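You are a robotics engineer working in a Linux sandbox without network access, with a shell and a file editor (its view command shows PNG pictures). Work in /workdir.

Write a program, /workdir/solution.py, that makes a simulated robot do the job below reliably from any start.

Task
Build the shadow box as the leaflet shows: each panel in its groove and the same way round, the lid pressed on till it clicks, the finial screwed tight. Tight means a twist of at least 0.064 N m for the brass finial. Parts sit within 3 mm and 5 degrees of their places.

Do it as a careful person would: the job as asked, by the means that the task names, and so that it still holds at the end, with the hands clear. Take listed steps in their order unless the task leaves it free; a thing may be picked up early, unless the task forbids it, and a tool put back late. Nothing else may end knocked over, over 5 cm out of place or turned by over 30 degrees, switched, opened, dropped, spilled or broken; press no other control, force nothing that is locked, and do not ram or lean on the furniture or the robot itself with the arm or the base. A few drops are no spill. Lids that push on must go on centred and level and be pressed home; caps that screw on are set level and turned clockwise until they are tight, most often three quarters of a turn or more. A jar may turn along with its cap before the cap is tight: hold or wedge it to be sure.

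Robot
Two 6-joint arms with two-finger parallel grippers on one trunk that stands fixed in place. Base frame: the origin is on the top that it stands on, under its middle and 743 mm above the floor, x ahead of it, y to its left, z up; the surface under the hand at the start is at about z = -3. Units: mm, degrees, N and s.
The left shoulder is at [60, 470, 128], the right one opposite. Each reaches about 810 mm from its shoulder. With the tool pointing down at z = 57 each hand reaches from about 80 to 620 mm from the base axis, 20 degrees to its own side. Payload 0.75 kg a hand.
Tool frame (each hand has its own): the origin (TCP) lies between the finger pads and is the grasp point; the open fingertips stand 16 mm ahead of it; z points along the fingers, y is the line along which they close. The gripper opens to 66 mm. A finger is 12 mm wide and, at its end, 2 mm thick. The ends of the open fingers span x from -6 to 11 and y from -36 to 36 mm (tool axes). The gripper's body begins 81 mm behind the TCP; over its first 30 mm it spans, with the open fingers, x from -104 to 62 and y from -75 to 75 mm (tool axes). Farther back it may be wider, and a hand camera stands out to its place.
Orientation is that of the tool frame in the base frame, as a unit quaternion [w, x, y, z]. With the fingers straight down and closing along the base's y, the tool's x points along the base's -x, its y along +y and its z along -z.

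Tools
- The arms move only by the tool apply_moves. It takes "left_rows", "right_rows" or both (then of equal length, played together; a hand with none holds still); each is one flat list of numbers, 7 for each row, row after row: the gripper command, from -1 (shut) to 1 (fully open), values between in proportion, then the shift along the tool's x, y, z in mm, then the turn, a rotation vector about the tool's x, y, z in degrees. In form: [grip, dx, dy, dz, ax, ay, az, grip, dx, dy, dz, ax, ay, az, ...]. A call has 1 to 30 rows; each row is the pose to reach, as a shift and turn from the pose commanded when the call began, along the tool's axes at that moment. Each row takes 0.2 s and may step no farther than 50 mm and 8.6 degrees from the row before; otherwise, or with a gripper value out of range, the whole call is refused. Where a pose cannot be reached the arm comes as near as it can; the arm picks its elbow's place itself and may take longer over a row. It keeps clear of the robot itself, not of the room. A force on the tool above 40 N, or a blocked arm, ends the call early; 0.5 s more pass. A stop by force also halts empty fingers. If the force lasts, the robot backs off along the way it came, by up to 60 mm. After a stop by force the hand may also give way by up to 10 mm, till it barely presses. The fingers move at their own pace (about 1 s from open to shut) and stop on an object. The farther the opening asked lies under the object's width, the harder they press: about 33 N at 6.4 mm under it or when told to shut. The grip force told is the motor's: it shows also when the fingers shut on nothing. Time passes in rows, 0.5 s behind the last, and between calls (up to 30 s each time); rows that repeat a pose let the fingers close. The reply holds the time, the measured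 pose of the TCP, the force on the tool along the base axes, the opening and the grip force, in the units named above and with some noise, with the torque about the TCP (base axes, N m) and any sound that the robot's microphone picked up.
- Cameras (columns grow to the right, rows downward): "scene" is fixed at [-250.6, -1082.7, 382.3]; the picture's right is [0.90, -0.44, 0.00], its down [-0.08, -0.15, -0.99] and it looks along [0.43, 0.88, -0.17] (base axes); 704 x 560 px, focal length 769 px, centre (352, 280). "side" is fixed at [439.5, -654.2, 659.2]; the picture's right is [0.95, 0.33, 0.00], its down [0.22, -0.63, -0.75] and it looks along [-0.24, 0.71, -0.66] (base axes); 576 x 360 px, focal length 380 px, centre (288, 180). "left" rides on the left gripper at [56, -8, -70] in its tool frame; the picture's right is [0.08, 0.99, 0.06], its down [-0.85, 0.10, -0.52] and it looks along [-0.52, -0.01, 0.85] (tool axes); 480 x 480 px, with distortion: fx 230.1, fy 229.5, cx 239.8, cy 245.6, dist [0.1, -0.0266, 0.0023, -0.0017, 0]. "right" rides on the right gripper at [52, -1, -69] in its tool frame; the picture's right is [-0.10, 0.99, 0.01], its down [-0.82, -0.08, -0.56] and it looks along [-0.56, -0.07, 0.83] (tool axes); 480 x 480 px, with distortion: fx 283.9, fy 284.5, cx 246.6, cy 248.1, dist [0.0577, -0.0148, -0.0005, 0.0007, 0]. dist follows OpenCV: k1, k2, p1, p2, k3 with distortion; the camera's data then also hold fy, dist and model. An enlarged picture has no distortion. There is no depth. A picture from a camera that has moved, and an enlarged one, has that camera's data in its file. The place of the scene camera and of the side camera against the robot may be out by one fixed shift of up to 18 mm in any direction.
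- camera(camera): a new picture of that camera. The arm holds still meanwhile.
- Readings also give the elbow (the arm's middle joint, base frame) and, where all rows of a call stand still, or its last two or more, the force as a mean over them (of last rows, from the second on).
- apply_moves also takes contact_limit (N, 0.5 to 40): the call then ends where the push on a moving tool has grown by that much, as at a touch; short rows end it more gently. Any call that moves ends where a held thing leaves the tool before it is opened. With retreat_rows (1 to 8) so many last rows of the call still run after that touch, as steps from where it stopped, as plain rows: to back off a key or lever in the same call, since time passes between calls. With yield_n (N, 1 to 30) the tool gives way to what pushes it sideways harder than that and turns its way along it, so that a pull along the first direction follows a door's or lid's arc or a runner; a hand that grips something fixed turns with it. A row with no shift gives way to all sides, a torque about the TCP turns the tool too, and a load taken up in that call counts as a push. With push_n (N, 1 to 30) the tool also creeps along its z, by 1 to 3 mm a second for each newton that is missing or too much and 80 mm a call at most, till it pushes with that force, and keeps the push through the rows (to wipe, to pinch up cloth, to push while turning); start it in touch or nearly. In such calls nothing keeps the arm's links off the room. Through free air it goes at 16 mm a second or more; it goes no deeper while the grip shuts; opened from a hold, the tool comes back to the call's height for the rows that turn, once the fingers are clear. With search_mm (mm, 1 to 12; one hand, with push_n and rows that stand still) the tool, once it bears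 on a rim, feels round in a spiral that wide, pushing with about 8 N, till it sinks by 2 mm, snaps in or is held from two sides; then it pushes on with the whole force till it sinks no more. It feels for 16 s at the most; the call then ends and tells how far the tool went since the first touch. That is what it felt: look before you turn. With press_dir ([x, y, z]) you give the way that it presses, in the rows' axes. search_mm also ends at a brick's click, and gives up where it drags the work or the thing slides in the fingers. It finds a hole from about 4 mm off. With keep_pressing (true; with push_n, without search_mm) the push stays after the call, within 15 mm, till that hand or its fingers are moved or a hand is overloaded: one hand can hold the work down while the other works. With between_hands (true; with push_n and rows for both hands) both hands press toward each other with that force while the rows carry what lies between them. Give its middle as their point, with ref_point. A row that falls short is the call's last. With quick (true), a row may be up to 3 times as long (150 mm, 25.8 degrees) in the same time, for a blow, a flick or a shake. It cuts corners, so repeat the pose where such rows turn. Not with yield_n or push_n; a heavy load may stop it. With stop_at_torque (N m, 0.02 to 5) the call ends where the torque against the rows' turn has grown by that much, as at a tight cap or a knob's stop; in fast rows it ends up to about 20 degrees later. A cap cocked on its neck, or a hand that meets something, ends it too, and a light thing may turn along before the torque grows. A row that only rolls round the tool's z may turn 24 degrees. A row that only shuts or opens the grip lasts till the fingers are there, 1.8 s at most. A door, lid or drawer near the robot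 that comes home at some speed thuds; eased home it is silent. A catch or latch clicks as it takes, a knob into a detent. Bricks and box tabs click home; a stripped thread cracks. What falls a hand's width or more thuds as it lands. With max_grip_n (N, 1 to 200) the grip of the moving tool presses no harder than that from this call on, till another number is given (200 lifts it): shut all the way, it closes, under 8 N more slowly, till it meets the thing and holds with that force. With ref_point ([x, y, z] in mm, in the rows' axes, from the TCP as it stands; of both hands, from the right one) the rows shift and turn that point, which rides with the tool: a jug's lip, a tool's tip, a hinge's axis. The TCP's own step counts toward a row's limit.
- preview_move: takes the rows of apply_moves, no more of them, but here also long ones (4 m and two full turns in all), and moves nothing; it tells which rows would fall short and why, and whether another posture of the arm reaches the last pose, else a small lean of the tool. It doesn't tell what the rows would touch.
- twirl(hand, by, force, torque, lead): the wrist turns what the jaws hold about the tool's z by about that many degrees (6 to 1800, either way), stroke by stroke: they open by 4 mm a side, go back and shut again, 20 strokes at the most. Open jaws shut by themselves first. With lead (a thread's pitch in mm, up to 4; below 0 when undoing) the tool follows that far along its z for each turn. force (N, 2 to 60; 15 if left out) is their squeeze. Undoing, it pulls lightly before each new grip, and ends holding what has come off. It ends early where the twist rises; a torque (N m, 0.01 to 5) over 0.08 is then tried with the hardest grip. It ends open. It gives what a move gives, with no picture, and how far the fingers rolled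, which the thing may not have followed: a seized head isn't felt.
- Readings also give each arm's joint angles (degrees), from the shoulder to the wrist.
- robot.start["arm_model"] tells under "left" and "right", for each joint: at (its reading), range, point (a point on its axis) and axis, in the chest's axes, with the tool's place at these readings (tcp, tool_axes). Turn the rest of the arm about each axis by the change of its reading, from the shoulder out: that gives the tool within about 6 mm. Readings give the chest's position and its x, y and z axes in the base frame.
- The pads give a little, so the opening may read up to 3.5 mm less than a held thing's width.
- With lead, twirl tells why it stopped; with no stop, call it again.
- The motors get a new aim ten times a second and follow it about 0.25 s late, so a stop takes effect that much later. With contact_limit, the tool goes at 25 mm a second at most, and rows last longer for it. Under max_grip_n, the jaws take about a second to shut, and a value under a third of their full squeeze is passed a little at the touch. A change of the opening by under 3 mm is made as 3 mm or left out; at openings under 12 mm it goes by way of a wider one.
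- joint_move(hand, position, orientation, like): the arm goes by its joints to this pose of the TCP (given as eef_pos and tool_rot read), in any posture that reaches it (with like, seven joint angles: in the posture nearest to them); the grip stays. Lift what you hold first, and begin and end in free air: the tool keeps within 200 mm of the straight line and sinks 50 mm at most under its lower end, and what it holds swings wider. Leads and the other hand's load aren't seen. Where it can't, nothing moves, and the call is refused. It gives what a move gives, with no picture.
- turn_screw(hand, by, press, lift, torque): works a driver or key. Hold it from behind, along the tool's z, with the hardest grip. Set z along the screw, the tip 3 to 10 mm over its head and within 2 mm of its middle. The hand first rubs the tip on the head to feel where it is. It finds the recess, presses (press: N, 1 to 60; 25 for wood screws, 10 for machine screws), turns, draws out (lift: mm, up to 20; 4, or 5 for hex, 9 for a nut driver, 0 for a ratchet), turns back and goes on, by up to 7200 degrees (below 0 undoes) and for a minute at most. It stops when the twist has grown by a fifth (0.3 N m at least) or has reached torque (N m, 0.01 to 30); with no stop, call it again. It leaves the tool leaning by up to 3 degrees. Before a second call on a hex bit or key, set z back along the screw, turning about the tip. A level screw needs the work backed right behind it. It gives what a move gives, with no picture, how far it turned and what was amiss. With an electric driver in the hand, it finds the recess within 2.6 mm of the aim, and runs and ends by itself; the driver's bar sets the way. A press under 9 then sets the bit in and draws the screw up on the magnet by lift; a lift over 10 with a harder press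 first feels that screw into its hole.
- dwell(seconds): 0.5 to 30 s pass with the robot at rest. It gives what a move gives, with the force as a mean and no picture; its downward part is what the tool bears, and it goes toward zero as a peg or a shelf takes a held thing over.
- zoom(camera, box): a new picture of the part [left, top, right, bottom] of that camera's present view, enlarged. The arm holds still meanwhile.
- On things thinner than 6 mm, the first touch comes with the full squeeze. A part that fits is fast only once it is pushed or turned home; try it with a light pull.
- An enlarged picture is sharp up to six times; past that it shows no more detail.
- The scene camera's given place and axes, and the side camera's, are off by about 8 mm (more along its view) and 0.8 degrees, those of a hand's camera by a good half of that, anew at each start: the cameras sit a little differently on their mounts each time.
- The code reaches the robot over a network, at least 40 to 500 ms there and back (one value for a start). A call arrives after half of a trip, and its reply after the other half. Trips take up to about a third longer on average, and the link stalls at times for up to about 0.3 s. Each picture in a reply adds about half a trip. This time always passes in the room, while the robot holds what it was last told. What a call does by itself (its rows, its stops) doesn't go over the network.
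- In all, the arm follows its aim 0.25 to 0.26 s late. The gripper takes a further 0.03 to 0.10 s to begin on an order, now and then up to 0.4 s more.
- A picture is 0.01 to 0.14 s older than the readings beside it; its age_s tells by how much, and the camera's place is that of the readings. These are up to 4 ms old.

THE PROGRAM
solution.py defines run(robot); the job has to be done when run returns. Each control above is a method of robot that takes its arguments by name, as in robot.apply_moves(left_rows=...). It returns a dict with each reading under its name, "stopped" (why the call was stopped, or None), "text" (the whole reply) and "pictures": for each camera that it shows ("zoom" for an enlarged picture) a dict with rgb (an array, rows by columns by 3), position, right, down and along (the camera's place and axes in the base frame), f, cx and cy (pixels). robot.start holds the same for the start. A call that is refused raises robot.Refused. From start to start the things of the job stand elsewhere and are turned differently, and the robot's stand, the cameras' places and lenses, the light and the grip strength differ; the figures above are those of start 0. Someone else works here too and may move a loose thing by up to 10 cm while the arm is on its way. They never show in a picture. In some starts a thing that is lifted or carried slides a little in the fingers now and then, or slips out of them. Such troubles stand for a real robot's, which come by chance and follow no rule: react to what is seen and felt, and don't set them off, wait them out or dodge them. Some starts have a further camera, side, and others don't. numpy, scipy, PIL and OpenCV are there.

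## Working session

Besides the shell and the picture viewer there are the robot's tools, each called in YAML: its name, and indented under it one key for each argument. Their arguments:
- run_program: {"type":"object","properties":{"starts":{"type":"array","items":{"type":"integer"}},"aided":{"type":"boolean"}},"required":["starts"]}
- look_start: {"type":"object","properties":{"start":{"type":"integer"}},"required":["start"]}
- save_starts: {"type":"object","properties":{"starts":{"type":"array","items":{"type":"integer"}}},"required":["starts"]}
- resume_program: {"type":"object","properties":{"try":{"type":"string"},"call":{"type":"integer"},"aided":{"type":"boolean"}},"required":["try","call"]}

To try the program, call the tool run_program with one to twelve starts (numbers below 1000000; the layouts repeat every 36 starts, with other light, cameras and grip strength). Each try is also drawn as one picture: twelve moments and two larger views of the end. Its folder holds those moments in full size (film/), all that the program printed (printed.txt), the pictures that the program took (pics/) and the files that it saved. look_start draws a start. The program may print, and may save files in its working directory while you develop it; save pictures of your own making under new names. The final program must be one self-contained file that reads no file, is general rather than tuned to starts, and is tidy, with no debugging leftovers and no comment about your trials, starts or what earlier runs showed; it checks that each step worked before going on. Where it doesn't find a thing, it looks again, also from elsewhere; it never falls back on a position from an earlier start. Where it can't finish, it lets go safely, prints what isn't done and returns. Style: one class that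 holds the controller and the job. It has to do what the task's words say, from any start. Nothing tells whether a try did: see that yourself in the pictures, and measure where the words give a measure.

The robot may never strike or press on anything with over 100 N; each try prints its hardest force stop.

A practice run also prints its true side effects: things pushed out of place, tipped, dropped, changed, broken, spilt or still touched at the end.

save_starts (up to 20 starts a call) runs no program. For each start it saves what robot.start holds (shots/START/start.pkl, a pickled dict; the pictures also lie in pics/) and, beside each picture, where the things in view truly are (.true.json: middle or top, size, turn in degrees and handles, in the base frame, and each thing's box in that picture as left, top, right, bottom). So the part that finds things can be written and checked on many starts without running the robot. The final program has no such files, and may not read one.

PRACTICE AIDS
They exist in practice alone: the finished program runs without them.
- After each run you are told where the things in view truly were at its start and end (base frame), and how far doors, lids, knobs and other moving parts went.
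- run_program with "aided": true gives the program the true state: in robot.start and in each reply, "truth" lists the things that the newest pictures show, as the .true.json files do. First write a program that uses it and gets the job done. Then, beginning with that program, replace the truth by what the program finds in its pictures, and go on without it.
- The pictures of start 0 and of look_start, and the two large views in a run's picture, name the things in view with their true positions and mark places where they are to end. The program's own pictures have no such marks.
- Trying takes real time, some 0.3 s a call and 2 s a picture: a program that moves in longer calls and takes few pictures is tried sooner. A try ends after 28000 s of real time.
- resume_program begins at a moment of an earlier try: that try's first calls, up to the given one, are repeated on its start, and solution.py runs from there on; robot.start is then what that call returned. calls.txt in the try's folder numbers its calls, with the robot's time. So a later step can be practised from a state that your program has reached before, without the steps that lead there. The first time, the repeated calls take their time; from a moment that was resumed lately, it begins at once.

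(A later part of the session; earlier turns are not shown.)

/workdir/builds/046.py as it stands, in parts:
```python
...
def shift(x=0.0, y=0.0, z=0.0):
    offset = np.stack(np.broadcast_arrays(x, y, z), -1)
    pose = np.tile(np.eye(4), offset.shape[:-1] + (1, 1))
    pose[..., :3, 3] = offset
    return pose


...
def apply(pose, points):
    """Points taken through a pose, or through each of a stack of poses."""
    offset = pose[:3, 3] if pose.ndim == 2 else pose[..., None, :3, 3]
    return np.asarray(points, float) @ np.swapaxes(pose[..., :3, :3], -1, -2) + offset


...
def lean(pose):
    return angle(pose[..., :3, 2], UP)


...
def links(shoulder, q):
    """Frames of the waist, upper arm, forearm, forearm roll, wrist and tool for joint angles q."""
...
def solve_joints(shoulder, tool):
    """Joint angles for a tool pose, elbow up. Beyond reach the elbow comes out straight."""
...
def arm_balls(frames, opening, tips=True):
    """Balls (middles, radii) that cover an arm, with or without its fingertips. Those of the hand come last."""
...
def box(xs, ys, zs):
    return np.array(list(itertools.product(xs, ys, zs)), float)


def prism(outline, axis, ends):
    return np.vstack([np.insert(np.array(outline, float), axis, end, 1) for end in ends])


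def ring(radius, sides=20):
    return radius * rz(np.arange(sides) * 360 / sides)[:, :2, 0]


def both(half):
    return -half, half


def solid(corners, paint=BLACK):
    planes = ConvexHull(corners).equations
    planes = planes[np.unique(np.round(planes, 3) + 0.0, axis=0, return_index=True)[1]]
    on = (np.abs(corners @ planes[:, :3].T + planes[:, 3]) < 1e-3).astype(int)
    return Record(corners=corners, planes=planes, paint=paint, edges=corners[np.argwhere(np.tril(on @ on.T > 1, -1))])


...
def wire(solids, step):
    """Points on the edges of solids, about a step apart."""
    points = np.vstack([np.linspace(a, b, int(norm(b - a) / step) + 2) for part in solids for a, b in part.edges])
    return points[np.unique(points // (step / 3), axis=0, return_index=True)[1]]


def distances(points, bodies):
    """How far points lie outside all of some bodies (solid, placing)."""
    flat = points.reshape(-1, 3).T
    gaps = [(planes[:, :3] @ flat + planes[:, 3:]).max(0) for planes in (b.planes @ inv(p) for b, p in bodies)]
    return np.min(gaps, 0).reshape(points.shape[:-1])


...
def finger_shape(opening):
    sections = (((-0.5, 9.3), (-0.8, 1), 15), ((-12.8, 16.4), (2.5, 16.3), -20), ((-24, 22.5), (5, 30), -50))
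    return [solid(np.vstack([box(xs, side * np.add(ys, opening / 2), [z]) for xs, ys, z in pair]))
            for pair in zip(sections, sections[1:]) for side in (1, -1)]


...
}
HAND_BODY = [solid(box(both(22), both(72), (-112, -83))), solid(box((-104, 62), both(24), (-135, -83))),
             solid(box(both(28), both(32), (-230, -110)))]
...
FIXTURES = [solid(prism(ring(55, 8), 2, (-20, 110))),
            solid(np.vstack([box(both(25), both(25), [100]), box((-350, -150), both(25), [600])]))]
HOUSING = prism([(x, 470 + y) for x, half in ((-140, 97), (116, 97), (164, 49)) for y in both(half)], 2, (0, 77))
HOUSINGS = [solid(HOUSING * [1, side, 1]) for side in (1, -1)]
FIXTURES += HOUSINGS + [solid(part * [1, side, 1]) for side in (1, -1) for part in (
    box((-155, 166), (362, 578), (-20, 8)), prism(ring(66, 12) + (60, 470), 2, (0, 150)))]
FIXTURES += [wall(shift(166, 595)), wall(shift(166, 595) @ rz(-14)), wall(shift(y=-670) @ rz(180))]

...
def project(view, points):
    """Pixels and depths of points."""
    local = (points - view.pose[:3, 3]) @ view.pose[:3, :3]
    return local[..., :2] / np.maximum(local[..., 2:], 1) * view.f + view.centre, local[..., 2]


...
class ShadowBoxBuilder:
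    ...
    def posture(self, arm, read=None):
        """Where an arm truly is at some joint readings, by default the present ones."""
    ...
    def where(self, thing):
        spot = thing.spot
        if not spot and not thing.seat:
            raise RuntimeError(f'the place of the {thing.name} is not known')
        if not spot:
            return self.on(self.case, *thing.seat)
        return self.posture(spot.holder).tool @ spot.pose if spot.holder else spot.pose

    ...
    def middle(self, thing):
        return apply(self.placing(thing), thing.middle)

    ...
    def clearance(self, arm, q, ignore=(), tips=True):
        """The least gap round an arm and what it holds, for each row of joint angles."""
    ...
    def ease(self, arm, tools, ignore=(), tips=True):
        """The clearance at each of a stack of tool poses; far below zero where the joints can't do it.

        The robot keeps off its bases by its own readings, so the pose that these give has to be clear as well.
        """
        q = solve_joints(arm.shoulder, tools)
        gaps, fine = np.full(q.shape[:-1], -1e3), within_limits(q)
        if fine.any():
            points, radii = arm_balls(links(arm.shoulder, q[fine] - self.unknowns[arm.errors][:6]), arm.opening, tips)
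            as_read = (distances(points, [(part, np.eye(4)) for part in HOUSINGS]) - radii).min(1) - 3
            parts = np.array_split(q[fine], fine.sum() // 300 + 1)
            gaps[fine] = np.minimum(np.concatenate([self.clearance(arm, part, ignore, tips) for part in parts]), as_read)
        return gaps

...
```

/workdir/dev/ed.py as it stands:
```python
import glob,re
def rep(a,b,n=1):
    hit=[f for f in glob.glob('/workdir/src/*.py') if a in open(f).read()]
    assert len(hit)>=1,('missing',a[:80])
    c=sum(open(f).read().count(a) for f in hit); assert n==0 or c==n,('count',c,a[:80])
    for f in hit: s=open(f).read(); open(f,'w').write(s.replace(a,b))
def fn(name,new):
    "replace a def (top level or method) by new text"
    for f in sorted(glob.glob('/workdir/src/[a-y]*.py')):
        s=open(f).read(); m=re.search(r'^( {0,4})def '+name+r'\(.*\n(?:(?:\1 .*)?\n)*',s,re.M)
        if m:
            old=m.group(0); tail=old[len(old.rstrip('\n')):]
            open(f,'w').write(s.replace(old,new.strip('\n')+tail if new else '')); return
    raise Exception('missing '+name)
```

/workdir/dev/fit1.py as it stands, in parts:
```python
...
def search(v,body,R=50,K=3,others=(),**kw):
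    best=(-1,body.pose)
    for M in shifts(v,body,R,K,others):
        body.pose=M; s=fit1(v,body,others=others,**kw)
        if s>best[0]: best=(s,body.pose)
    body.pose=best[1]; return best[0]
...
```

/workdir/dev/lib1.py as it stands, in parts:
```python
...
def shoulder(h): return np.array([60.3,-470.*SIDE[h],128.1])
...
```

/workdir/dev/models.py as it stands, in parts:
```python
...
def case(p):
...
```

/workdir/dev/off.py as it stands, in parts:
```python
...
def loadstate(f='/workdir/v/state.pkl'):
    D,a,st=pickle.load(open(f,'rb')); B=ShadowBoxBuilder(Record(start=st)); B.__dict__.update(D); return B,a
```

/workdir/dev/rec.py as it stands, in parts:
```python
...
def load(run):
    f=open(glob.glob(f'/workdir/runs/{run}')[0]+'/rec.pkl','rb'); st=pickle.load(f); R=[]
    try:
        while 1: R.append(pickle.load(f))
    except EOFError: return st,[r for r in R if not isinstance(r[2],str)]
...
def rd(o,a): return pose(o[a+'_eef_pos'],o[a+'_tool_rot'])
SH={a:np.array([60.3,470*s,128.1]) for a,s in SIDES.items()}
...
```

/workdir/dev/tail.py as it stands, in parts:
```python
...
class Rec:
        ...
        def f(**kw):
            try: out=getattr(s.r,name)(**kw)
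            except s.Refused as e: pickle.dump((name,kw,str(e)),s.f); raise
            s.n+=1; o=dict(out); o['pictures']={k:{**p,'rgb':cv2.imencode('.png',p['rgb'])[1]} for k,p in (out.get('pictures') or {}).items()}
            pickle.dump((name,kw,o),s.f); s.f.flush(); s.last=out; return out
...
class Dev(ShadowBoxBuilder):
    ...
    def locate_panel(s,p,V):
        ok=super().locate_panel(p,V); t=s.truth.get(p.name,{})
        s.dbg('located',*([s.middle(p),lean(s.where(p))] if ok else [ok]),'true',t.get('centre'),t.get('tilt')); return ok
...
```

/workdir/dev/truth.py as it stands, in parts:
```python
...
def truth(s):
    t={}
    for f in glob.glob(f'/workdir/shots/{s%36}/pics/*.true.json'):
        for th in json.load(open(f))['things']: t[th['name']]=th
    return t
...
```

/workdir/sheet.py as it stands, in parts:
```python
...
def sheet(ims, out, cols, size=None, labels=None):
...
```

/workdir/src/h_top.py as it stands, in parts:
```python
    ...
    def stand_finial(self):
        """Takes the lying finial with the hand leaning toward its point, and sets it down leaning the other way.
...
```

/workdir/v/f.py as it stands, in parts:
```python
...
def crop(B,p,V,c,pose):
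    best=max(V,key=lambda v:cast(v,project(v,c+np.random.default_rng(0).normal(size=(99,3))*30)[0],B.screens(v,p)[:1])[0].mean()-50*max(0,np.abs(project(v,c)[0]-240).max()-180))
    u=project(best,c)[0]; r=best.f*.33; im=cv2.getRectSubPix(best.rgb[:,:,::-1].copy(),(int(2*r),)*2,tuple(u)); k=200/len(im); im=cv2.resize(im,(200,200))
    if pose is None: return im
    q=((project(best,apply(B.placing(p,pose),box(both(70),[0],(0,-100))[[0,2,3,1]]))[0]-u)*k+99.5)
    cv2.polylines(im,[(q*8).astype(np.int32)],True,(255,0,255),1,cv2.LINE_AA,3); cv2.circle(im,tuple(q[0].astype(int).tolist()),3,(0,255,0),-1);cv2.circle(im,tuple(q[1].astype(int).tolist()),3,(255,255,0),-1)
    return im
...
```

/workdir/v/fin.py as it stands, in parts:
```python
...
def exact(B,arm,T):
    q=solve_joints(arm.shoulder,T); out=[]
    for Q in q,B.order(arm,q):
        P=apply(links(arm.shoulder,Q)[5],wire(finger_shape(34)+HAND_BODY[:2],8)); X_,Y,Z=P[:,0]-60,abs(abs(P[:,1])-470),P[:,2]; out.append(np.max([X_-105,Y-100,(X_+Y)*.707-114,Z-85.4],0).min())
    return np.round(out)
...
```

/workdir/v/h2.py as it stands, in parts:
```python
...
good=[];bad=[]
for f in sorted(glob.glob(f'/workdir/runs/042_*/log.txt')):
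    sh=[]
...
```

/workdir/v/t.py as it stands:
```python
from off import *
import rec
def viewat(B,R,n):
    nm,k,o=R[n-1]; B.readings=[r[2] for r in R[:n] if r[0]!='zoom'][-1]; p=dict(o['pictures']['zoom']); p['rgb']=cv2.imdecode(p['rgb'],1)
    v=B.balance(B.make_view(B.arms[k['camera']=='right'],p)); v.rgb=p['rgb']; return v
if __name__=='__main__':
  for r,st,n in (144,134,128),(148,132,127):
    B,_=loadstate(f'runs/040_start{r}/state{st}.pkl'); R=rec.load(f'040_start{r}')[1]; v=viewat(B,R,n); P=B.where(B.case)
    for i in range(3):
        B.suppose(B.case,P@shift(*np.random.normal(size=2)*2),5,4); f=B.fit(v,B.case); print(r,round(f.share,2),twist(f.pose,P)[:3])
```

run_program:
  starts: [180,181,182,183,184,185]
  aided: true

```text
start 180: the program ran to its end; ended at 2375 s after 1167 calls; force stops 0; side effects: none; picture: runs/046_start180/film.png
truly, at the start (base frame, mm): grooved case middle [210.0, -29.0, 51.0], turned -51.0 degrees; sky panel middle [403.0, -266.0, 48.0], turned 97.0 degrees; hills panel middle [280.0, 269.0, 48.0], turned -94.0 degrees; village panel middle [375.0, 262.0, 48.0], turned 86.0 degrees; forest panel middle [365.0, -270.0, 48.0], turned 97.0 degrees; stag panel middle [327.0, -275.0, 48.0], turned -83.0 degrees; clear pane middle [328.0, 266.0, 48.0], turned 86.0 degrees; gabled lid middle [275.0, -294.0, 37.0], turned 97.0 degrees; brass finial middle [155.0, 252.0, 6.0], turned 120.0 degrees; shadow box leaflet middle [540.0, 2.0, 129.0], turned -91.0 degrees; slotted board middle [304.0, 267.0, 4.0], turned -94.0 degrees; panel board middle [322.0, -275.0, 4.0], turned -83.0 degrees
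truly, at the end (base frame, mm): grooved case middle [187.0, 2.0, 51.0], turned -179.0 degrees; sky panel middle [187.0, -24.0, 57.0], turned -179.0 degrees; hills panel middle [186.0, -13.0, 57.0], turned -179.0 degrees; village panel middle [187.0, -3.0, 57.0], turned -179.0 degrees; forest panel middle [186.0, 8.0, 57.0], turned -179.0 degrees; stag panel middle [186.0, 17.0, 57.0], turned -179.0 degrees; clear pane middle [186.0, 29.0, 57.0], turned 1.0 degrees; gabled lid middle [187.0, 2.0, 124.0], turned 1.0 degrees; brass finial middle [187.0, 2.0, 156.0], turned -54.0 degrees; slotted board middle [302.0, 270.0, 4.0], turned -93.0 degrees; panel board middle [320.0, -277.0, 4.0], turned -83.0 degrees
The shadow box is built.

start 181: the program ran to its end; ended at 2972 s after 1255 calls; force stops 0; side effects: none; picture: runs/046_start181/film.png
truly, at the start (base frame, mm): grooved case middle [233.0, 30.0, 52.0], turned -94.0 degrees; sky panel middle [350.0, 234.0, 49.0], turned -106.0 degrees; hills panel middle [306.0, 246.0, 49.0], turned -106.0 degrees; village panel middle [300.0, -273.0, 49.0], turned -95.0 degrees; forest panel middle [263.0, -270.0, 49.0], turned -95.0 degrees; stag panel middle [395.0, 222.0, 49.0], turned -105.0 degrees; clear pane middle [337.0, -276.0, 49.0], turned -95.0 degrees; gabled lid middle [176.0, -279.0, 37.0], turned -91.0 degrees; brass finial middle [193.0, 302.0, 8.0], turned -11.0 degrees; shadow box leaflet middle [519.0, -102.0, 131.0], turned -104.0 degrees; slotted board middle [328.0, 240.0, 6.0], turned -105.0 degrees; panel board middle [259.0, -269.0, 6.0], turned -95.0 degrees
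truly, at the end (base frame, mm): grooved case middle [200.0, 3.0, 52.0], turned 1.0 degrees; sky panel middle [199.0, 28.0, 58.0], turned 1.0 degrees; hills panel middle [200.0, 18.0, 58.0], turned 1.0 degrees; village panel middle [200.0, 8.0, 58.0], turned 1.0 degrees; forest panel middle [200.0, -2.0, 58.0], turned 1.0 degrees; stag panel middle [200.0, -13.0, 58.0], turned 1.0 degrees; clear pane middle [200.0, -23.0, 58.0], turned -179.0 degrees; gabled lid middle [200.0, 3.0, 123.0], turned -178.0 degrees; brass finial middle [200.0, 3.0, 154.0], turned -85.0 degrees; panel board middle [256.0, -270.0, 6.0], turned -95.0 degrees; slotted board middle [324.0, 243.0, 6.0], turned -106.0 degrees; shadow box leaflet middle [519.0, -102.0, 131.0], turned -104.0 degrees
set the finial on: the finial did not go onto the stud
The shadow box is built.

start 182: the program ran to its end; ended at 3570 s after 1626 calls; force stops 0; side effects: none; picture: runs/046_start182/film.png
truly, at the start (base frame, mm): grooved case middle [160.0, 20.0, 48.0], turned -82.0 degrees; sky panel middle [156.0, -214.0, 45.0], turned -94.0 degrees; hills panel middle [192.0, 299.0, 45.0], turned -68.0 degrees; village panel middle [231.0, -219.0, 45.0], turned 86.0 degrees; forest panel middle [149.0, 281.0, 45.0], turned -68.0 degrees; stag panel middle [105.0, 263.0, 45.0], turned 112.0 degrees; clear pane middle [194.0, -217.0, 45.0], turned -94.0 degrees; gabled lid middle [66.0, -216.0, 34.0], turned 6.0 degrees; brass finial middle [41.0, 306.0, 18.0], turned 68.0 degrees; four-hook tree half middle [290.0, -780.0, 94.0], turned -89.0 degrees; two-hook tree half middle [213.0, -761.0, 99.0], turned -89.0 degrees; shadow box leaflet middle [403.0, 128.0, 127.0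], turned -96.0 degrees; tree board middle [252.0, -765.0, 2.0], turned -89.0 degrees; slotted board middle [127.0, 272.0, 2.0], turned -68.0 degrees; panel board middle [152.0, -214.0, 2.0], turned -94.0 degrees
truly, at the end (base frame, mm): grooved case middle [169.0, -4.0, 48.0], turned 1.0 degrees; sky panel middle [168.0, 21.0, 54.0], turned 1.0 degrees; hills panel middle [169.0, 11.0, 54.0], turned 1.0 degrees; village panel middle [168.0, 1.0, 54.0], turned 2.0 degrees; forest panel middle [169.0, -9.0, 54.0], turned 1.0 degrees; stag panel middle [169.0, -20.0, 54.0], turned 1.0 degrees; clear pane middle [170.0, -30.0, 54.0], turned 1.0 degrees; gabled lid middle [169.0, -4.0, 120.0], turned 1.0 degrees; brass finial middle [169.0, -4.0, 152.0], turned 56.0 degrees; shadow box leaflet middle [404.0, 128.0, 127.0], turned -96.0 degrees; panel board middle [150.0, -218.0, 2.0], turned -94.0 degrees; slotted board middle [113.0, 268.0, 2.0], turned -67.0 degrees
fit the forest panel: the forest panel is no longer where it was
fit the clear pane: the clear pane did not enter its groove
fit the clear pane: out of reach for the left arm
fit the clear pane: out of reach for the left arm
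fit the clear pane: out of reach for the left arm
set the finial on: the finial did not go onto the stud
The shadow box is built.

start 183: the program ran to its end; ended at 3093 s after 1541 calls; force stops 0; side effects: none; picture: runs/046_start183/film.png
truly, at the start (base frame, mm): grooved case middle [299.0, 51.0, 57.0], turned -28.0 degrees; sky panel middle [393.0, -177.0, 53.0], turned 97.0 degrees; hills panel middle [309.0, -188.0, 53.0], turned 97.0 degrees; village panel middle [332.0, 306.0, 53.0], turned 98.0 degrees; forest panel middle [351.0, -182.0, 53.0], turned 97.0 degrees; stag panel middle [227.0, 291.0, 53.0], turned 98.0 degrees; clear pane middle [279.0, 298.0, 53.0], turned 98.0 degrees; gabled lid middle [239.0, -291.0, 37.0], turned -58.0 degrees; brass finial middle [93.0, 286.0, 7.0], turned -171.0 degrees; panel board middle [304.0, -188.0, 5.0], turned -83.0 degrees; slotted board middle [253.0, 294.0, 5.0], turned -82.0 degrees; shadow box leaflet middle [521.0, 50.0, 129.0], turned -86.0 degrees
truly, at the end (base frame, mm): grooved case middle [186.0, -3.0, 57.0], turned 180.0 degrees; sky panel middle [185.0, -32.0, 63.0], turned 180.0 degrees; hills panel middle [185.0, -20.0, 63.0], turned 180.0 degrees; village panel middle [186.0, -8.0, 63.0], turned 180.0 degrees; forest panel middle [185.0, 3.0, 63.0], turned 180.0 degrees; stag panel middle [186.0, 14.0, 63.0], turned 180.0 degrees; clear pane middle [186.0, 26.0, 63.0], turned 180.0 degrees; gabled lid middle [186.0, -3.0, 138.0], turned 179.0 degrees; brass finial middle [93.0, 286.0, 7.0], turned -171.0 degrees; slotted board middle [255.0, 295.0, 5.0], turned -81.0 degrees; panel board middle [303.0, -188.0, 5.0], turned -83.0 degrees; shadow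 box leaflet middle [521.0, 50.0, 129.0], turned -86.0 degrees
set the finial on: left hand out of reach, approached as far as the arm can: row 1 (row 1: the arm would meet the robot's body; short by 4.0 mm and 0.0 degrees)
set the finial on: left hand out of reach, approached as far as the arm can: row 1 (row 1: the arm would meet the robot's body; short by 4.0 mm and 0.0 degrees)
set the finial on: left hand out of reach, approached as far as the arm can: row 1 (row 1: the arm would meet the robot's body; short by 3.0 mm and 0.0 degrees)
set the finial on: left hand out of reach, approached as far as the arm can: row 2 (row 2: the arm would meet the robot's body; short by 7.0 mm and 0.0 degrees)
set the finial on: left hand out of reach, approached as far as the arm can: row 2 (row 2: the arm would meet the robot's body; short by 4.0 mm and 0.0 degrees)
set the finial on: left hand out of reach, approached as far as the arm can: row 2 (row 2: the arm would meet the robot's body; short by 6.0 mm and 0.0 degrees)
set the finial on: left hand out of reach, approached as far as the arm can: row 2 (row 2: the arm would meet the robot's body; short by 5.0 mm and 0.0 degrees)
set the finial on: left hand out of reach, approached as far as the arm can: row 2 (row 2: the arm would meet the robot's body; short by 7.0 mm and 0.0 degrees)
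set the finial on: left hand out of reach, approached as far as the arm can: row 2 (row 2: the arm would meet the robot's body; short by 5.0 mm and 0.0 degrees)
set the finial on: left hand out of reach, approached as far as the arm can: row 1 (row 1: the arm would meet the robot's body; short by 4.0 mm and 0.0 degrees)
Not done: set the finial on, screw the finial tight, check the finial

start 184: the program ran to its end; ended at 4225 s after 1950 calls; force stops 0; side effects: none; picture: runs/046_start184/film.png
truly, at the start (base frame, mm): grooved case middle [226.0, -9.0, 52.0], turned 116.0 degrees; sky panel middle [308.0, -279.0, 49.0], turned 85.0 degrees; hills panel middle [233.0, -272.0, 49.0], turned 85.0 degrees; village panel middle [191.0, 264.0, 49.0], turned 54.0 degrees; forest panel middle [271.0, -275.0, 49.0], turned 85.0 degrees; stag panel middle [268.0, 210.0, 49.0], turned 54.0 degrees; clear pane middle [229.0, 237.0, 49.0], turned 54.0 degrees; gabled lid middle [152.0, -300.0, 37.0], turned -93.0 degrees; brass finial middle [116.0, 306.0, 12.0], turned 104.0 degrees; shadow box leaflet middle [482.0, 6.0, 131.0], turned -91.0 degrees; slotted board middle [210.0, 251.0, 5.0], turned -126.0 degrees; panel board middle [229.0, -272.0, 5.0], turned -95.0 degrees
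truly, at the end (base frame, mm): grooved case middle [212.0, -1.0, 52.0], turned -180.0 degrees; sky panel middle [211.0, -27.0, 58.0], turned -180.0 degrees; hills panel middle [211.0, -17.0, 58.0], turned -180.0 degrees; village panel middle [212.0, -6.0, 58.0], turned -180.0 degrees; forest panel middle [212.0, 4.0, 58.0], turned -180.0 degrees; stag panel middle [212.0, 14.0, 58.0], turned -180.0 degrees; clear pane middle [223.0, -3.0, 107.0], turned -44.0 degrees; gabled lid middle [149.0, -300.0, 37.0], turned -93.0 degrees; brass finial middle [115.0, 308.0, 13.0], turned 110.0 degrees; panel board middle [225.0, -274.0, 5.0], turned -95.0 degrees; slotted board middle [209.0, 253.0, 5.0], turned -126.0 degrees; shadow box leaflet middle [482.0, 6.0, 131.0], turned -91.0 degrees
fit the clear pane: the clear pane is not between the fingers
fit the clear pane: there is no hold on the clear pane
fit the clear pane: the clear pane is not between the fingers
fit the clear pane: there is no hold on the clear pane
fit the clear pane: there is no hold on the clear pane
fit the clear pane: the clear pane is not between the fingers
fit the clear pane: the clear pane is not between the fingers
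fit the clear pane: the clear pane is not to be found
fit the clear pane: the clear pane is not between the fingers
Not done: fit the clear pane, press the lid on, check the lid, set the finial on, screw the finial tight, check the finial

start 185: the program ran to its end; ended at 1250 s after 618 calls; force stops 0; side effects: none; picture: runs/046_start185/film.png
truly, at the start (base frame, mm): grooved case middle [321.0, 47.0, 54.0], turned -68.0 degrees; sky panel middle [337.0, -286.0, 51.0], turned 60.0 degrees; hills panel middle [266.0, -245.0, 51.0], turned 60.0 degrees; village panel middle [322.0, 322.0, 51.0], turned 105.0 degrees; forest panel middle [372.0, 335.0, 51.0], turned -75.0 degrees; stag panel middle [421.0, 349.0, 51.0], turned 105.0 degrees; clear pane middle [302.0, -266.0, 51.0], turned -120.0 degrees; gabled lid middle [172.0, -200.0, 39.0], turned 57.0 degrees; brass finial middle [192.0, 337.0, 5.0], turned -147.0 degrees; shadow box leaflet middle [543.0, 8.0, 128.0], turned -96.0 degrees; slotted board middle [347.0, 329.0, 4.0], turned -75.0 degrees; panel board middle [262.0, -242.0, 4.0], turned -120.0 degrees
truly, at the end (base frame, mm): grooved case middle [156.0, 75.0, 54.0], turned -179.0 degrees; sky panel middle [345.0, -84.0, -3.0], turned 169.0 degrees; hills panel middle [268.0, -248.0, 51.0], turned 60.0 degrees; village panel middle [322.0, 322.0, 51.0], turned 105.0 degrees; forest panel middle [372.0, 335.0, 51.0], turned -75.0 degrees; stag panel middle [421.0, 349.0, 51.0], turned 105.0 degrees; clear pane middle [299.0, -265.0, 51.0], turned -120.0 degrees; gabled lid middle [172.0, -200.0, 39.0], turned 57.0 degrees; brass finial middle [192.0, 337.0, 5.0], turned -147.0 degrees; panel board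 middle [261.0, -243.0, 4.0], turned -120.0 degrees; slotted board middle [347.0, 329.0, 4.0], turned -75.0 degrees
find the parts: the clear pane does not show in a slot
fit the sky panel: the sky panel is not between the fingers
fit the sky panel: there is no hold on the sky panel
fit the sky panel: there is no hold on the sky panel
fit the sky panel: there is no hold on the sky panel
fit the sky panel: there is no hold on the sky panel
fit the sky panel: there is no hold on the sky panel
fit the sky panel: there is no hold on the sky panel
fit the sky panel: there is no hold on the sky panel
fit the sky panel: there is no hold on the sky panel
Not done: fit the sky panel, fit the hills panel, fit the village panel, fit the forest panel, fit the stag panel, fit the clear pane, press the lid on, check the lid, set the finial on, screw the finial tight, check the finial
```

```bash
cd /workdir && ./lg 046_start183 fit_finial 9; cat > v/u.py <<'E'
from fin import *
import rec
st,R=rec.load('046_start183'); k=0
for n,(nm,kw,o) in enumerate(R,1):
    if 'meet the robot' in o.get('text',''):
        T=rec.rd(o,'left'); q=solve_joints(rec.SH['left'],T); P=apply(T,wire(finger_shape(34)+HAND_BODY[:2],8)); X_,Y,Z=P[:,0]-60,abs(abs(P[:,1])-470),P[:,2]; d=np.max([X_-105,Y-100,(X_+Y)*.707-114,Z-85.4],0)
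        print(n,T[:3,3],q.round(),d.min().round(),P[d.argmin()].round(),apply(inv(T),P[d.argmin()]).round(),np.reshape(kw['left_rows'],(-1,7))[-1,1:4].round()); k+=1
        if k>4: break
E
./py v/u.py
```

```text
== 046_start183
[1171] > fit_finial
[1171] > stand_finial
[1173] plan 60 180 0 2.09 [100 155 11.3] 10.37
[1173] > pick left finial
[1178] see 1178 l finial 0.83 136 [0 0 -0.2 0 0 0.1] m 0.06
[1183] TEXT ["left hand out of reach, approached as far as the arm can: row 1 (row 1: the arm would meet the robot's body; short by 4.0 mm and 0.0 degrees)"]
[1183] FAIL pick left hand out of reach, approached as far as the arm can: row 1 (row 1: the arm would meet the robot's body; short by 4.0 mm and 0.0 degrees)
[1183] FAIL stand_finial left hand out of reach, approached as far as the arm can: row 1 (row 1: the arm would meet the robot's body; short by 4.0 mm and 0.0 degrees)
[1183] FAIL fit_finial left hand out of reach, approached as far as the arm can: row 1 (row 1: the arm would meet the robot's body; short by 4.0 mm and 0.0 degrees)
1183 [ 97.4 297.4  23.1] [-106.   -7.  149.   29.   58. -139.] 13.0 [ 42. 357.  97.] [  0.  72. -83.] [-0. -1.  9.]
1222 [ 98.2 296.7  22. ] [-106.   -7.  149.   30.   58. -138.] 13.0 [ 44. 357.  96.] [  0.  72. -83.] [-0. -0.  8.]
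1260 [ 98.8 296.2  21. ] [-105.   -7.  149.   29.   57. -138.] 14.0 [ 51. 357.  99.] [ -7.  72. -83.] [-0. -0.  8.]
1299 [ 99.  296.8  20.1] [-106.   -6.  149.   30.   57. -140.] 12.0 [ 50. 358.  97.] [ -7.  72. -83.] [-0.  0.  8.]
1339 [100.4 296.1  18.7] [-105.   -6.  149.   30.   57. -139.] 13.0 [ 52. 357.  96.] [ -7.  72. -83.] [-0. -0.  8.]
```

```bash
cd /workdir && cat > v/e.py <<'E'
from ed import *
rep("""HOUSING = prism([(x, 470 + y) for x, half in ((-140, 97), (116, 97), (164, 49)) for y in both(half)], 2, (0, 77))
HOUSINGS = [solid(HOUSING * [1, side, 1]) for side in (1, -1)]
FIXTURES += HOUSINGS + [solid(part * [1, side, 1]) for side in (1, -1) for part in (
    box((-155, 166), (362, 578), (-20, 8)), prism(ring(66, 12) + (60, 470), 2, (0, 150)))]
""","""HOUSING = prism([(x, y) for x, half in ((-205, 100), (61, 100), (105, 56)) for y in both(half)], 2, (0, 85.4))
FIXTURES += [solid(part + (60, 470 * side, 0)) for side in (1, -1) for part in (
    box((-215, 106), both(108), (-20, 8)), 0.93 * HOUSING, prism(ring(66, 12), 2, (0, 150)))]
""")
rep("""            points, radii = arm_balls(links(arm.shoulder, q[fine] - self.unknowns[arm.errors][:6]), arm.opening, tips)
            as_read = (distances(points, [(part, np.eye(4)) for part in HOUSINGS]) - radii).min(1) - 3
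            parts = np.array_split(q[fine], fine.sum() // 300 + 1)
            gaps[fine] = np.minimum(np.concatenate([self.clearance(arm, part, ignore, tips) for part in parts]), as_read)
""","""            gaps[fine] = np.concatenate([np.minimum(self.clearance(arm, part, ignore, tips), as_read(part) - 9)
                                         for part in np.array_split(q[fine], fine.sum() // 300 + 1)])
""")
rep("""        q = solve_joints(arm.shoulder, tools)
        gaps, fine =""","""        hand, base = wire(finger_shape(arm.opening) + HAND_BODY[:2], 14), [(solid(HOUSING), shift(*arm.shoulder[:2]))]

        def as_read(q):
            return distances(apply(links(arm.shoulder, q - self.unknowns[arm.errors][:6])[5], hand), base).min(1)

        q = solve_joints(arm.shoulder, tools)
        gaps, fine =""")
rep("""The robot keeps off its bases by its own readings, so the pose that these give has to be clear as well.""",
    """The robot keeps a hand off its base by the joints' readings, so the pose that these give has to be clear too.""")
rep("solid(box(both(22), both(72), (-112, -83))), solid(box((-104, 62), both(24), (-135, -83)))","solid(box(both(22), both(74), (-112, -82))), solid(box((-104, 62), both(24), (-135, -83)))")
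E
./py v/e.py; cat > v/u.py <<'E'
from fin import *
for r in '030_start121','030_start123','030_start124','030_start126','042_start169','042_start171','042_start174','042_start176','042_start177','046_start182','046_start183','046_start184','046_start185':
    fs=sorted(glob.glob(f'runs/{r}/state*.pkl'),key=lambda f:int(f.split('state')[-1][:-4])); B=next((b for b,_ in map(loadstate,fs[1:]) if b.finial.spot),None)
    B.walls=[]
    for p in B.panels: p.spot=None
    B.lid.spot=None; s=int(r[-3:])%36; f=truth(s)['brass finial']; B.attempt=0; t=time.time()
    B.park=lambda a:0; B.grip=lambda a,o:setattr(a,'opening',o); B.dbg=lambda *a:setattr(B,'pl',a)
    def pick(arm,th,grasp,*a): print(s,f'{B.pl[1]} {B.pl[4]:.0f} {exact(B,arm,B.where(th)@grasp)} {time.time()-t:.1f}s',end=' | '); raise X
    B.pick=pick
    try: B.stand_finial()
    except X: pass
E
./py v/u.py; echo; ./lg 046_start182 "fit_panel clear" 70 'see|approach|clear_hands|MISS' | tail -n +2 | head -48
```

```text
13 54 -4 [11. 16.] 0.7s | 15 102 0 [36. 37.] 0.8s | 16 108 -13 [10. 20.] 0.8s | 18 108 -4 [22. 27.] 0.7s | 25 120 -0 [21. 23.] 0.8s | 27 108 -7 [12. 16.] 0.7s | 30 96 -1 [22. 26.] 0.8s | 32 54 -1 [16. 11.] 0.8s | 33 54 -1 [38. 54.] 0.7s | 2 54 -1 [13. 15.] 0.8s | 3 54 -1 [29. 25.] 0.8s | 4 36 -2 [26. 27.] 0.8s | 5 96 -1 [30. 25.] 0.8s | 
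[953] > fit_panel clear pane
[953] > take_panel clear pane
[955] hold right 0.38 [0 0 -10.] 0.00 0 24
[966] grip 1.60
[970] DROP clear pane [192.3 -170.1 184.4] 0.00
[970] FAIL fit_panel dev drop
[970] > recover clear pane
[979] > find_again clear pane
[987] > find left board
[996] > find right board
[996] > find clear pane
[1018] rests [180 38 273] [-1.1 -0.2 4.6] [79.4 -62.6 -7.6] [-13.9 -1.9 7.5]
[1018] located [178.8 -137.4 13.8] 92.93 true [178.0, -136.0, 12.0] 93
[1019] > fit_panel clear pane
[1019] > take_panel clear pane
[1019] hold right 50.11 [55.6 0 -46.9] 102.00 -45 24
[1031] grip 13.30
[1033] grip 1.60
[1034] > examine clear pane
[1045] examine [133.4 22 21.6 133.4]
[1048] > hand_over clear pane
[1048] hand over 3.41 29.88 [-19.7 0 -10.] [53 -10.1 114.7 81.9 52.5 79.4] [-82.9 -7.7 87.9 10.6 64.6 -11.5]
[1061] grip 1.60
[1064] > examine clear pane
[1076] examine [141.1 17.5 17.5 141.1]
[1079] > hand_over clear pane
[1079] hand over 68.33 42.63 [0 0 -83.7] [-55.3 29.8 67.5 -78.6 87.9 80.9] [114.6 9.2 133.9 -109.4 103.6 -20.6]
[1094] grip 1.60
[1098] > examine clear pane
[1111] examine [119.2 29 29.7 119.2]
[1114] > hand_over clear pane
[1114] hand over 34.81 12.19 [19.7 0 -10.] [53 29.9 70.3 72.8 96.3 -133.4] [-112.4 16.8 119.5 93.4 94.7 73.8]
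[1129] grip 1.60
[1133] > examine clear pane
[1145] examine [126.8 8.1 7.6 126.2]
[1155] facing 67.85 67.85
[1162] hover [-0.8 0.3 -2.9 0.] [-0.4 -0.7 -0.6 -0.2]
[1163] in [-66.1 0.5 11.6 64.7 -0.3 0.8]
[1164] down [-65.1 -1.7 10.1 65.8 -2.1 0.9]
[1166] FAIL fit_panel the clear pane did not enter its groove
[1166] > recover clear pane
[1175] > fit_panel clear pane
[1175] > examine clear pane
[1186] examine [119.6 -22.8 -21.7 119.7]
[1197] facing 91.60 91.60
[1201] FAIL fit_panel out of reach for the left arm
[1201] > recover clear pane
[1210] > fit_panel clear pane
```

```bash
cd /workdir && ./lg 046_start182 "^\[1145.*exam" 14 'hover|clear_hands' | grep -E "see|MISS"; ./lg 046_start184 "fit_panel clear" 200 'see|approach|clear_hands|MISS|> |FAIL (take|drag)' | tail -n +2 | head -42
```

```text
[1145] see 1141 r clear pane 0.71 154 [-0.5 5.1 -2 -0.6 0 0.] m 0.61
[1145] see 1145 r clear pane 0.76 140 [-0.2 0.1 0.2 0.2 -0.1 0.3] m 0.71
[1155] see 1155 r clear pane 0.84 127 [0.4 0 1.7 0 0.1 0.1] m 0.64
[1155] see 1155 r case 0.84 314 [0.6 0.1 0 0 0 0.1] m 0.92
[1160] see 1160 r clear pane 0.81 187 [0.3 0.1 0 0 0 -0.] m 1.24
[1160] see 1160 r case 0.85 355 [-0.4 0.1 0 0 0 -0.2] m 1.53
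[1166] see 1166 r clear pane 0.88 216 [0.7 -0.1 0.2 0 -0.4 -0.] m 2.30
[1166] see 1166 r case 0.86 450 [-0.3 0.2 0 0 0 -0.1] m 0.51
[1166] seen [-63.4 -2.2 9.7 67.6 -2.4 1.4]
[864] hold left 1.19 [0 0 -10.] 0.00 0 24
[875] grip 1.90
[883] facing 82.97 82.97
[890] DROP clear pane [204.8 27.1 170.4] 0.00
[890] FAIL fit_panel dev drop
[940] rests [180 170 256] [-0.5 0.6 -0.5] [-0.9 -10.9 75.1] [2.4 3.4 -3.1]
[940] located [219.5 -37.6 79.6] 10.00 true [218.0, 25.0, 119.0] 38
[941] hold left 2.25 [0 0 -10.] 0.00 0 24
[953] grip 0.00
[953] FAIL fit_panel the clear pane is not between the fingers
[1000] rests [180 122 283] [0.2 -0.2 -0.2] [-7.3 -65.3 -84.3] [3.1 -2.2 -3.2]
[1000] located [192.7 -15 57.9] 0.06 true [219.0, 26.0, 119.0] 38
[1001] drag 1152.16 [2.6 14.8 0.] -3.29
[1001] FAIL fit_panel there is no hold on the clear pane
[1038] rests [180 126 284] [-1.4 0.7 0.6] [3.9 -50.1 -72.1] [1.6 0.2 -1.9]
[1038] located [216 -16 57.3] 0.16 true [219.0, 26.0, 119.0] 38
[1039] hold left 138.15 [19.7 0 -10.] 0.00 0 10
[1051] grip 0.00
[1051] FAIL fit_panel the clear pane is not between the fingers
[1097] rests [180 81 234] [-0.3 0.4 0.9] [-0.2 80.8 53.8] [2.7 -2.4 0.]
[1097] located [215.7 -16.1 59.7] 0.20 true [219.0, 28.0, 119.0] 39
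[1098] drag 2130.68 [11.5 -9.6 0.] -1.42
[1098] FAIL fit_panel there is no hold on the clear pane
[1138] rests [180 124 280] [0.8 1.4 2.8] [-8.3 -64.3 -88.3] [3.7 -0.5 -0.2]
[1138] located [210.3 -15.2 57.2] 0.18 true [219.0, 28.0, 119.0] 39
[1140] drag 1133.11 [-14.1 5.1 0.] -4.12
[1140] FAIL fit_panel there is no hold on the clear pane
[1180] rests [180 134 279] [-1.2 0.2 -0.2] [9.4 -36.6 -71.6] [1.6 1 -2.6]
[1180] located [215.6 -17.5 60.6] 0.69 true [219.0, 28.0, 119.0] 39
[1181] hold left 143.63 [0 0 -6.] 0.00 0 10
[1193] grip 0.00
[1193] FAIL fit_panel the clear pane is not between the fingers
[1237] located False true [220.0, 9.0, 107.0] 90
[1247] located False true [220.0, 9.0, 107.0] 90
[1271] located False true [220.0, 9.0, 107.0] 90
[1282] located False true [220.0, 9.0, 107.0] 90
[1308] located False true [220.0, 9.0, 107.0] 90
[1320] located False true [220.0, 9.0, 107.0] 90
[1340] located False true [220.0, 9.0, 107.0] 90
[1349] located False true [220.0, 9.0, 107.0] 90
[1371] located False true [220.0, 9.0, 107.0] 90
[1380] located False true [220.0, 9.0, 107.0] 90
```

```bash
cd /workdir && cat > v/p3.py <<'E'
"last three zooms before given calls"
import sys; from rec import *; from sheet import sheet
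ims=[];L=[]
for a in sys.argv[2:]:
    r,cs=a.split(':'); R=load(r)[1]
    for c in cs.split(','):
        for n in [i for i in range(int(c)) if R[i][0]=='zoom'][-3:]: ims.append(cv2.imdecode(R[n][2]['pictures']['zoom']['rgb'],1)[:,:,::-1]); L.append(f'{r[-3:]}:{n+1}')
sheet(ims,'/workdir/v/a.png',3 if len(ims)<7 and int(sys.argv[1])>300 else 6,(int(sys.argv[1]),)*2,L)
E
./py v/p3.py 380 046_start184:940,1247
```

```text
(no output)
```

View /workdir/v/a.png

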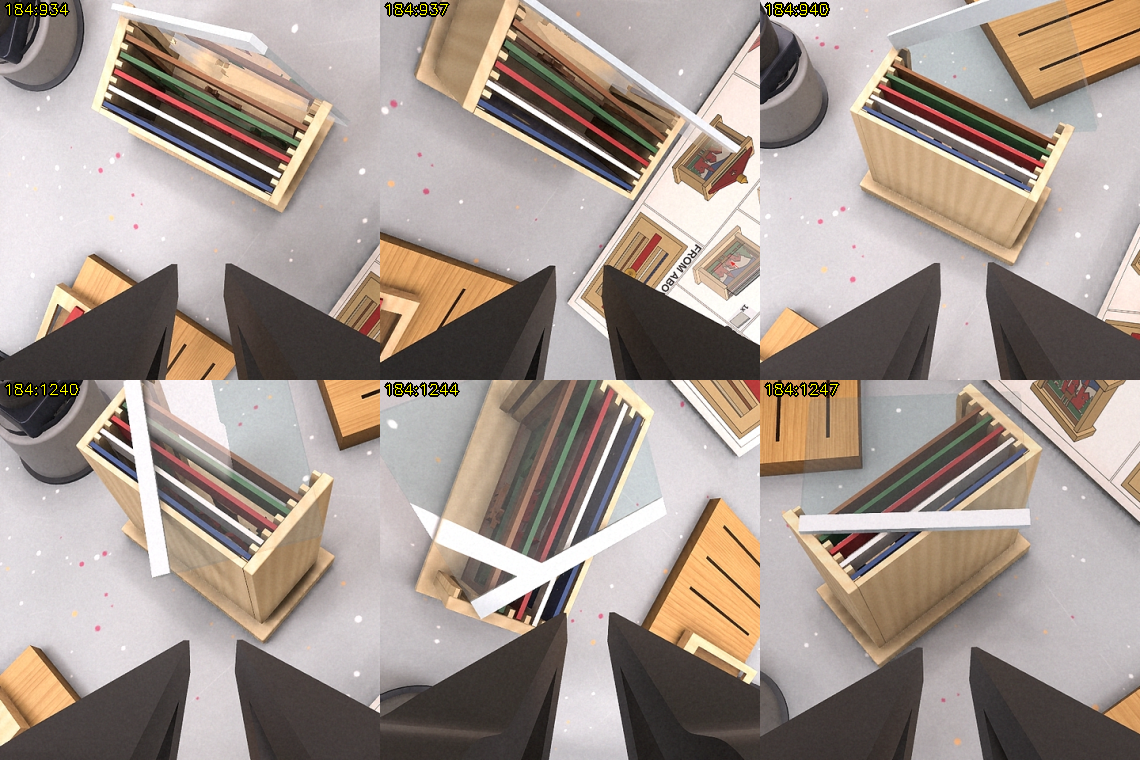

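```bash
cd /workdir && cat > v/ds.py <<'E'
"collects every locate_panel call of some runs into v/ds/"
from t import *
import re,os
os.makedirs('v/ds',exist_ok=True)
for d in sorted(sum([glob.glob(f'runs/{a}*') for a in sys.argv[1:]],[])):
    R=None; name=None; seen=[]
    S=sorted(int(f.split('state')[-1][:-4]) for f in glob.glob(d+'/state*.pkl'))
    for l in open(d+'/log.txt'):
        m=re.search(r'> find (\w+ pane\w*)',l); name=m[1] if m else name
        m=re.search(r'^\[(\d+).*located (.*) true \[(.*)\] (\d+)',l)
        if m:
            n=int(m[1]); c=np.array(m[3].split(','),float)
            if sum(k==name and norm(c-o)<6 for k,o in seen)>=3: continue
            seen.append((name,c)); R=R or rec.load(d[5:])[1]
            B,_=loadstate(f'{d}/state{([s for s in S if s>=n]+S[-1:])[0]}.pkl')
            if not B.case.spot: continue
            V=[viewat(B,R,i+1) for i in [i for i in range(n) if R[i][0]=='zoom'][-3:]]
            for v in V: v.features=v.features.astype(np.float16)
            p=next(p for p in B.panels if p.name==name); p.spot=p.seat=None; B.walls=getattr(B,'walls',[]) if not B.unexplored and d[5:8]>'043' else []
            pickle.dump(({k:v for k,v in B.__dict__.items() if k!='robot'},(p,V,c,int(m[4])),{**B.robot.start,'pictures':{k:{**q,'rgb':None} for k,q in B.robot.start['pictures'].items()}}),open(f'v/ds/{name[:5].strip()}_{d[-3:]}_{n}.pkl'.replace(' ',''),'wb'))
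E
./py v/ds.py 042 046; ls v/ds | cut -c1-3 | uniq -c | xargs; cat > v/g.py <<'E'
from off import *
from f import crop
from multiprocessing import Pool
def one(f):
    B,a=loadstate(f); p,V=a[:2]; B.dbg=lambda *a:0
    if len(a)==3:
        c,tilt=np.array(B.truth[p.name]['centre']),B.truth[p.name]['tilt']; B.walls=[]; B.pane=B.panels[-1]
        for v in V: v.white=9
    else: c,tilt=a[2:]
    for v in V: v.features=v.features.astype(np.float32); v.pose=B.posture(v.arm,v.read).camera
    inview=sum((np.abs(project(v,c)[0]-240)<225).all() for v in V)>1
    t=time.time(); ok=B.locate_panel(p,V); P=B.where(p) if ok else None; d=norm(B.middle(p)-c) if ok else 999
    kind='ok' if d<7 and abs(lean(P)-tilt)<9 else 'WRONG' if ok else 'missed' if inview else 'absent'
    return f[-16:-4].split('/')[-1],kind,round(d),crop(B,p,V,c,P),time.time()-t
if __name__=='__main__':
    fs=sorted(sum([glob.glob(f'v/ds/{a}*') for a in sys.argv[1:]],[])); O=Pool(2).map(one,fs,1)
    print({k:sum(o[1]==k for o in O) for k in('ok','absent','missed','WRONG')},np.mean([o[4] for o in O]).round(1),'s')
    O=[o for o in O if o[1] in('WRONG','missed')]; print([o[:3] for o in O]); O and sheet([o[3] for o in O],'v/a.png',7,(200,200),[o[0]+o[1][0] for o in O])
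E
./py v/g.py clear
```

```text
36 cle 18 for 12 hil 25 sky 16 sta 12 vil
{'ok': 7, 'absent': 9, 'missed': 8, 'WRONG': 12} 2.8 s
[('lear_171_392', 'WRONG', 197), ('ear_173_1196', 'WRONG', 179), ('ear_173_1285', 'missed', 999), ('lear_173_368', 'WRONG', 184), ('lear_176_780', 'WRONG', 7), ('lear_176_918', 'WRONG', 19), ('lear_178_689', 'missed', 999), ('lear_178_698', 'WRONG', 112), ('lear_178_752', 'WRONG', 11), ('lear_178_866', 'missed', 999), ('lear_178_926', 'WRONG', 179), ('ear_184_1000', 'WRONG', 73), ('ear_184_1038', 'WRONG', 75), ('ear_184_1237', 'WRONG', 57), ('ear_184_1247', 'missed', 999), ('ear_184_1271', 'missed', 999), ('ear_184_1461', 'missed', 999), ('ear_184_1470', 'missed', 999), ('ear_184_1488', 'missed', 999), ('lear_184_940', 'WRONG', 69)]
```

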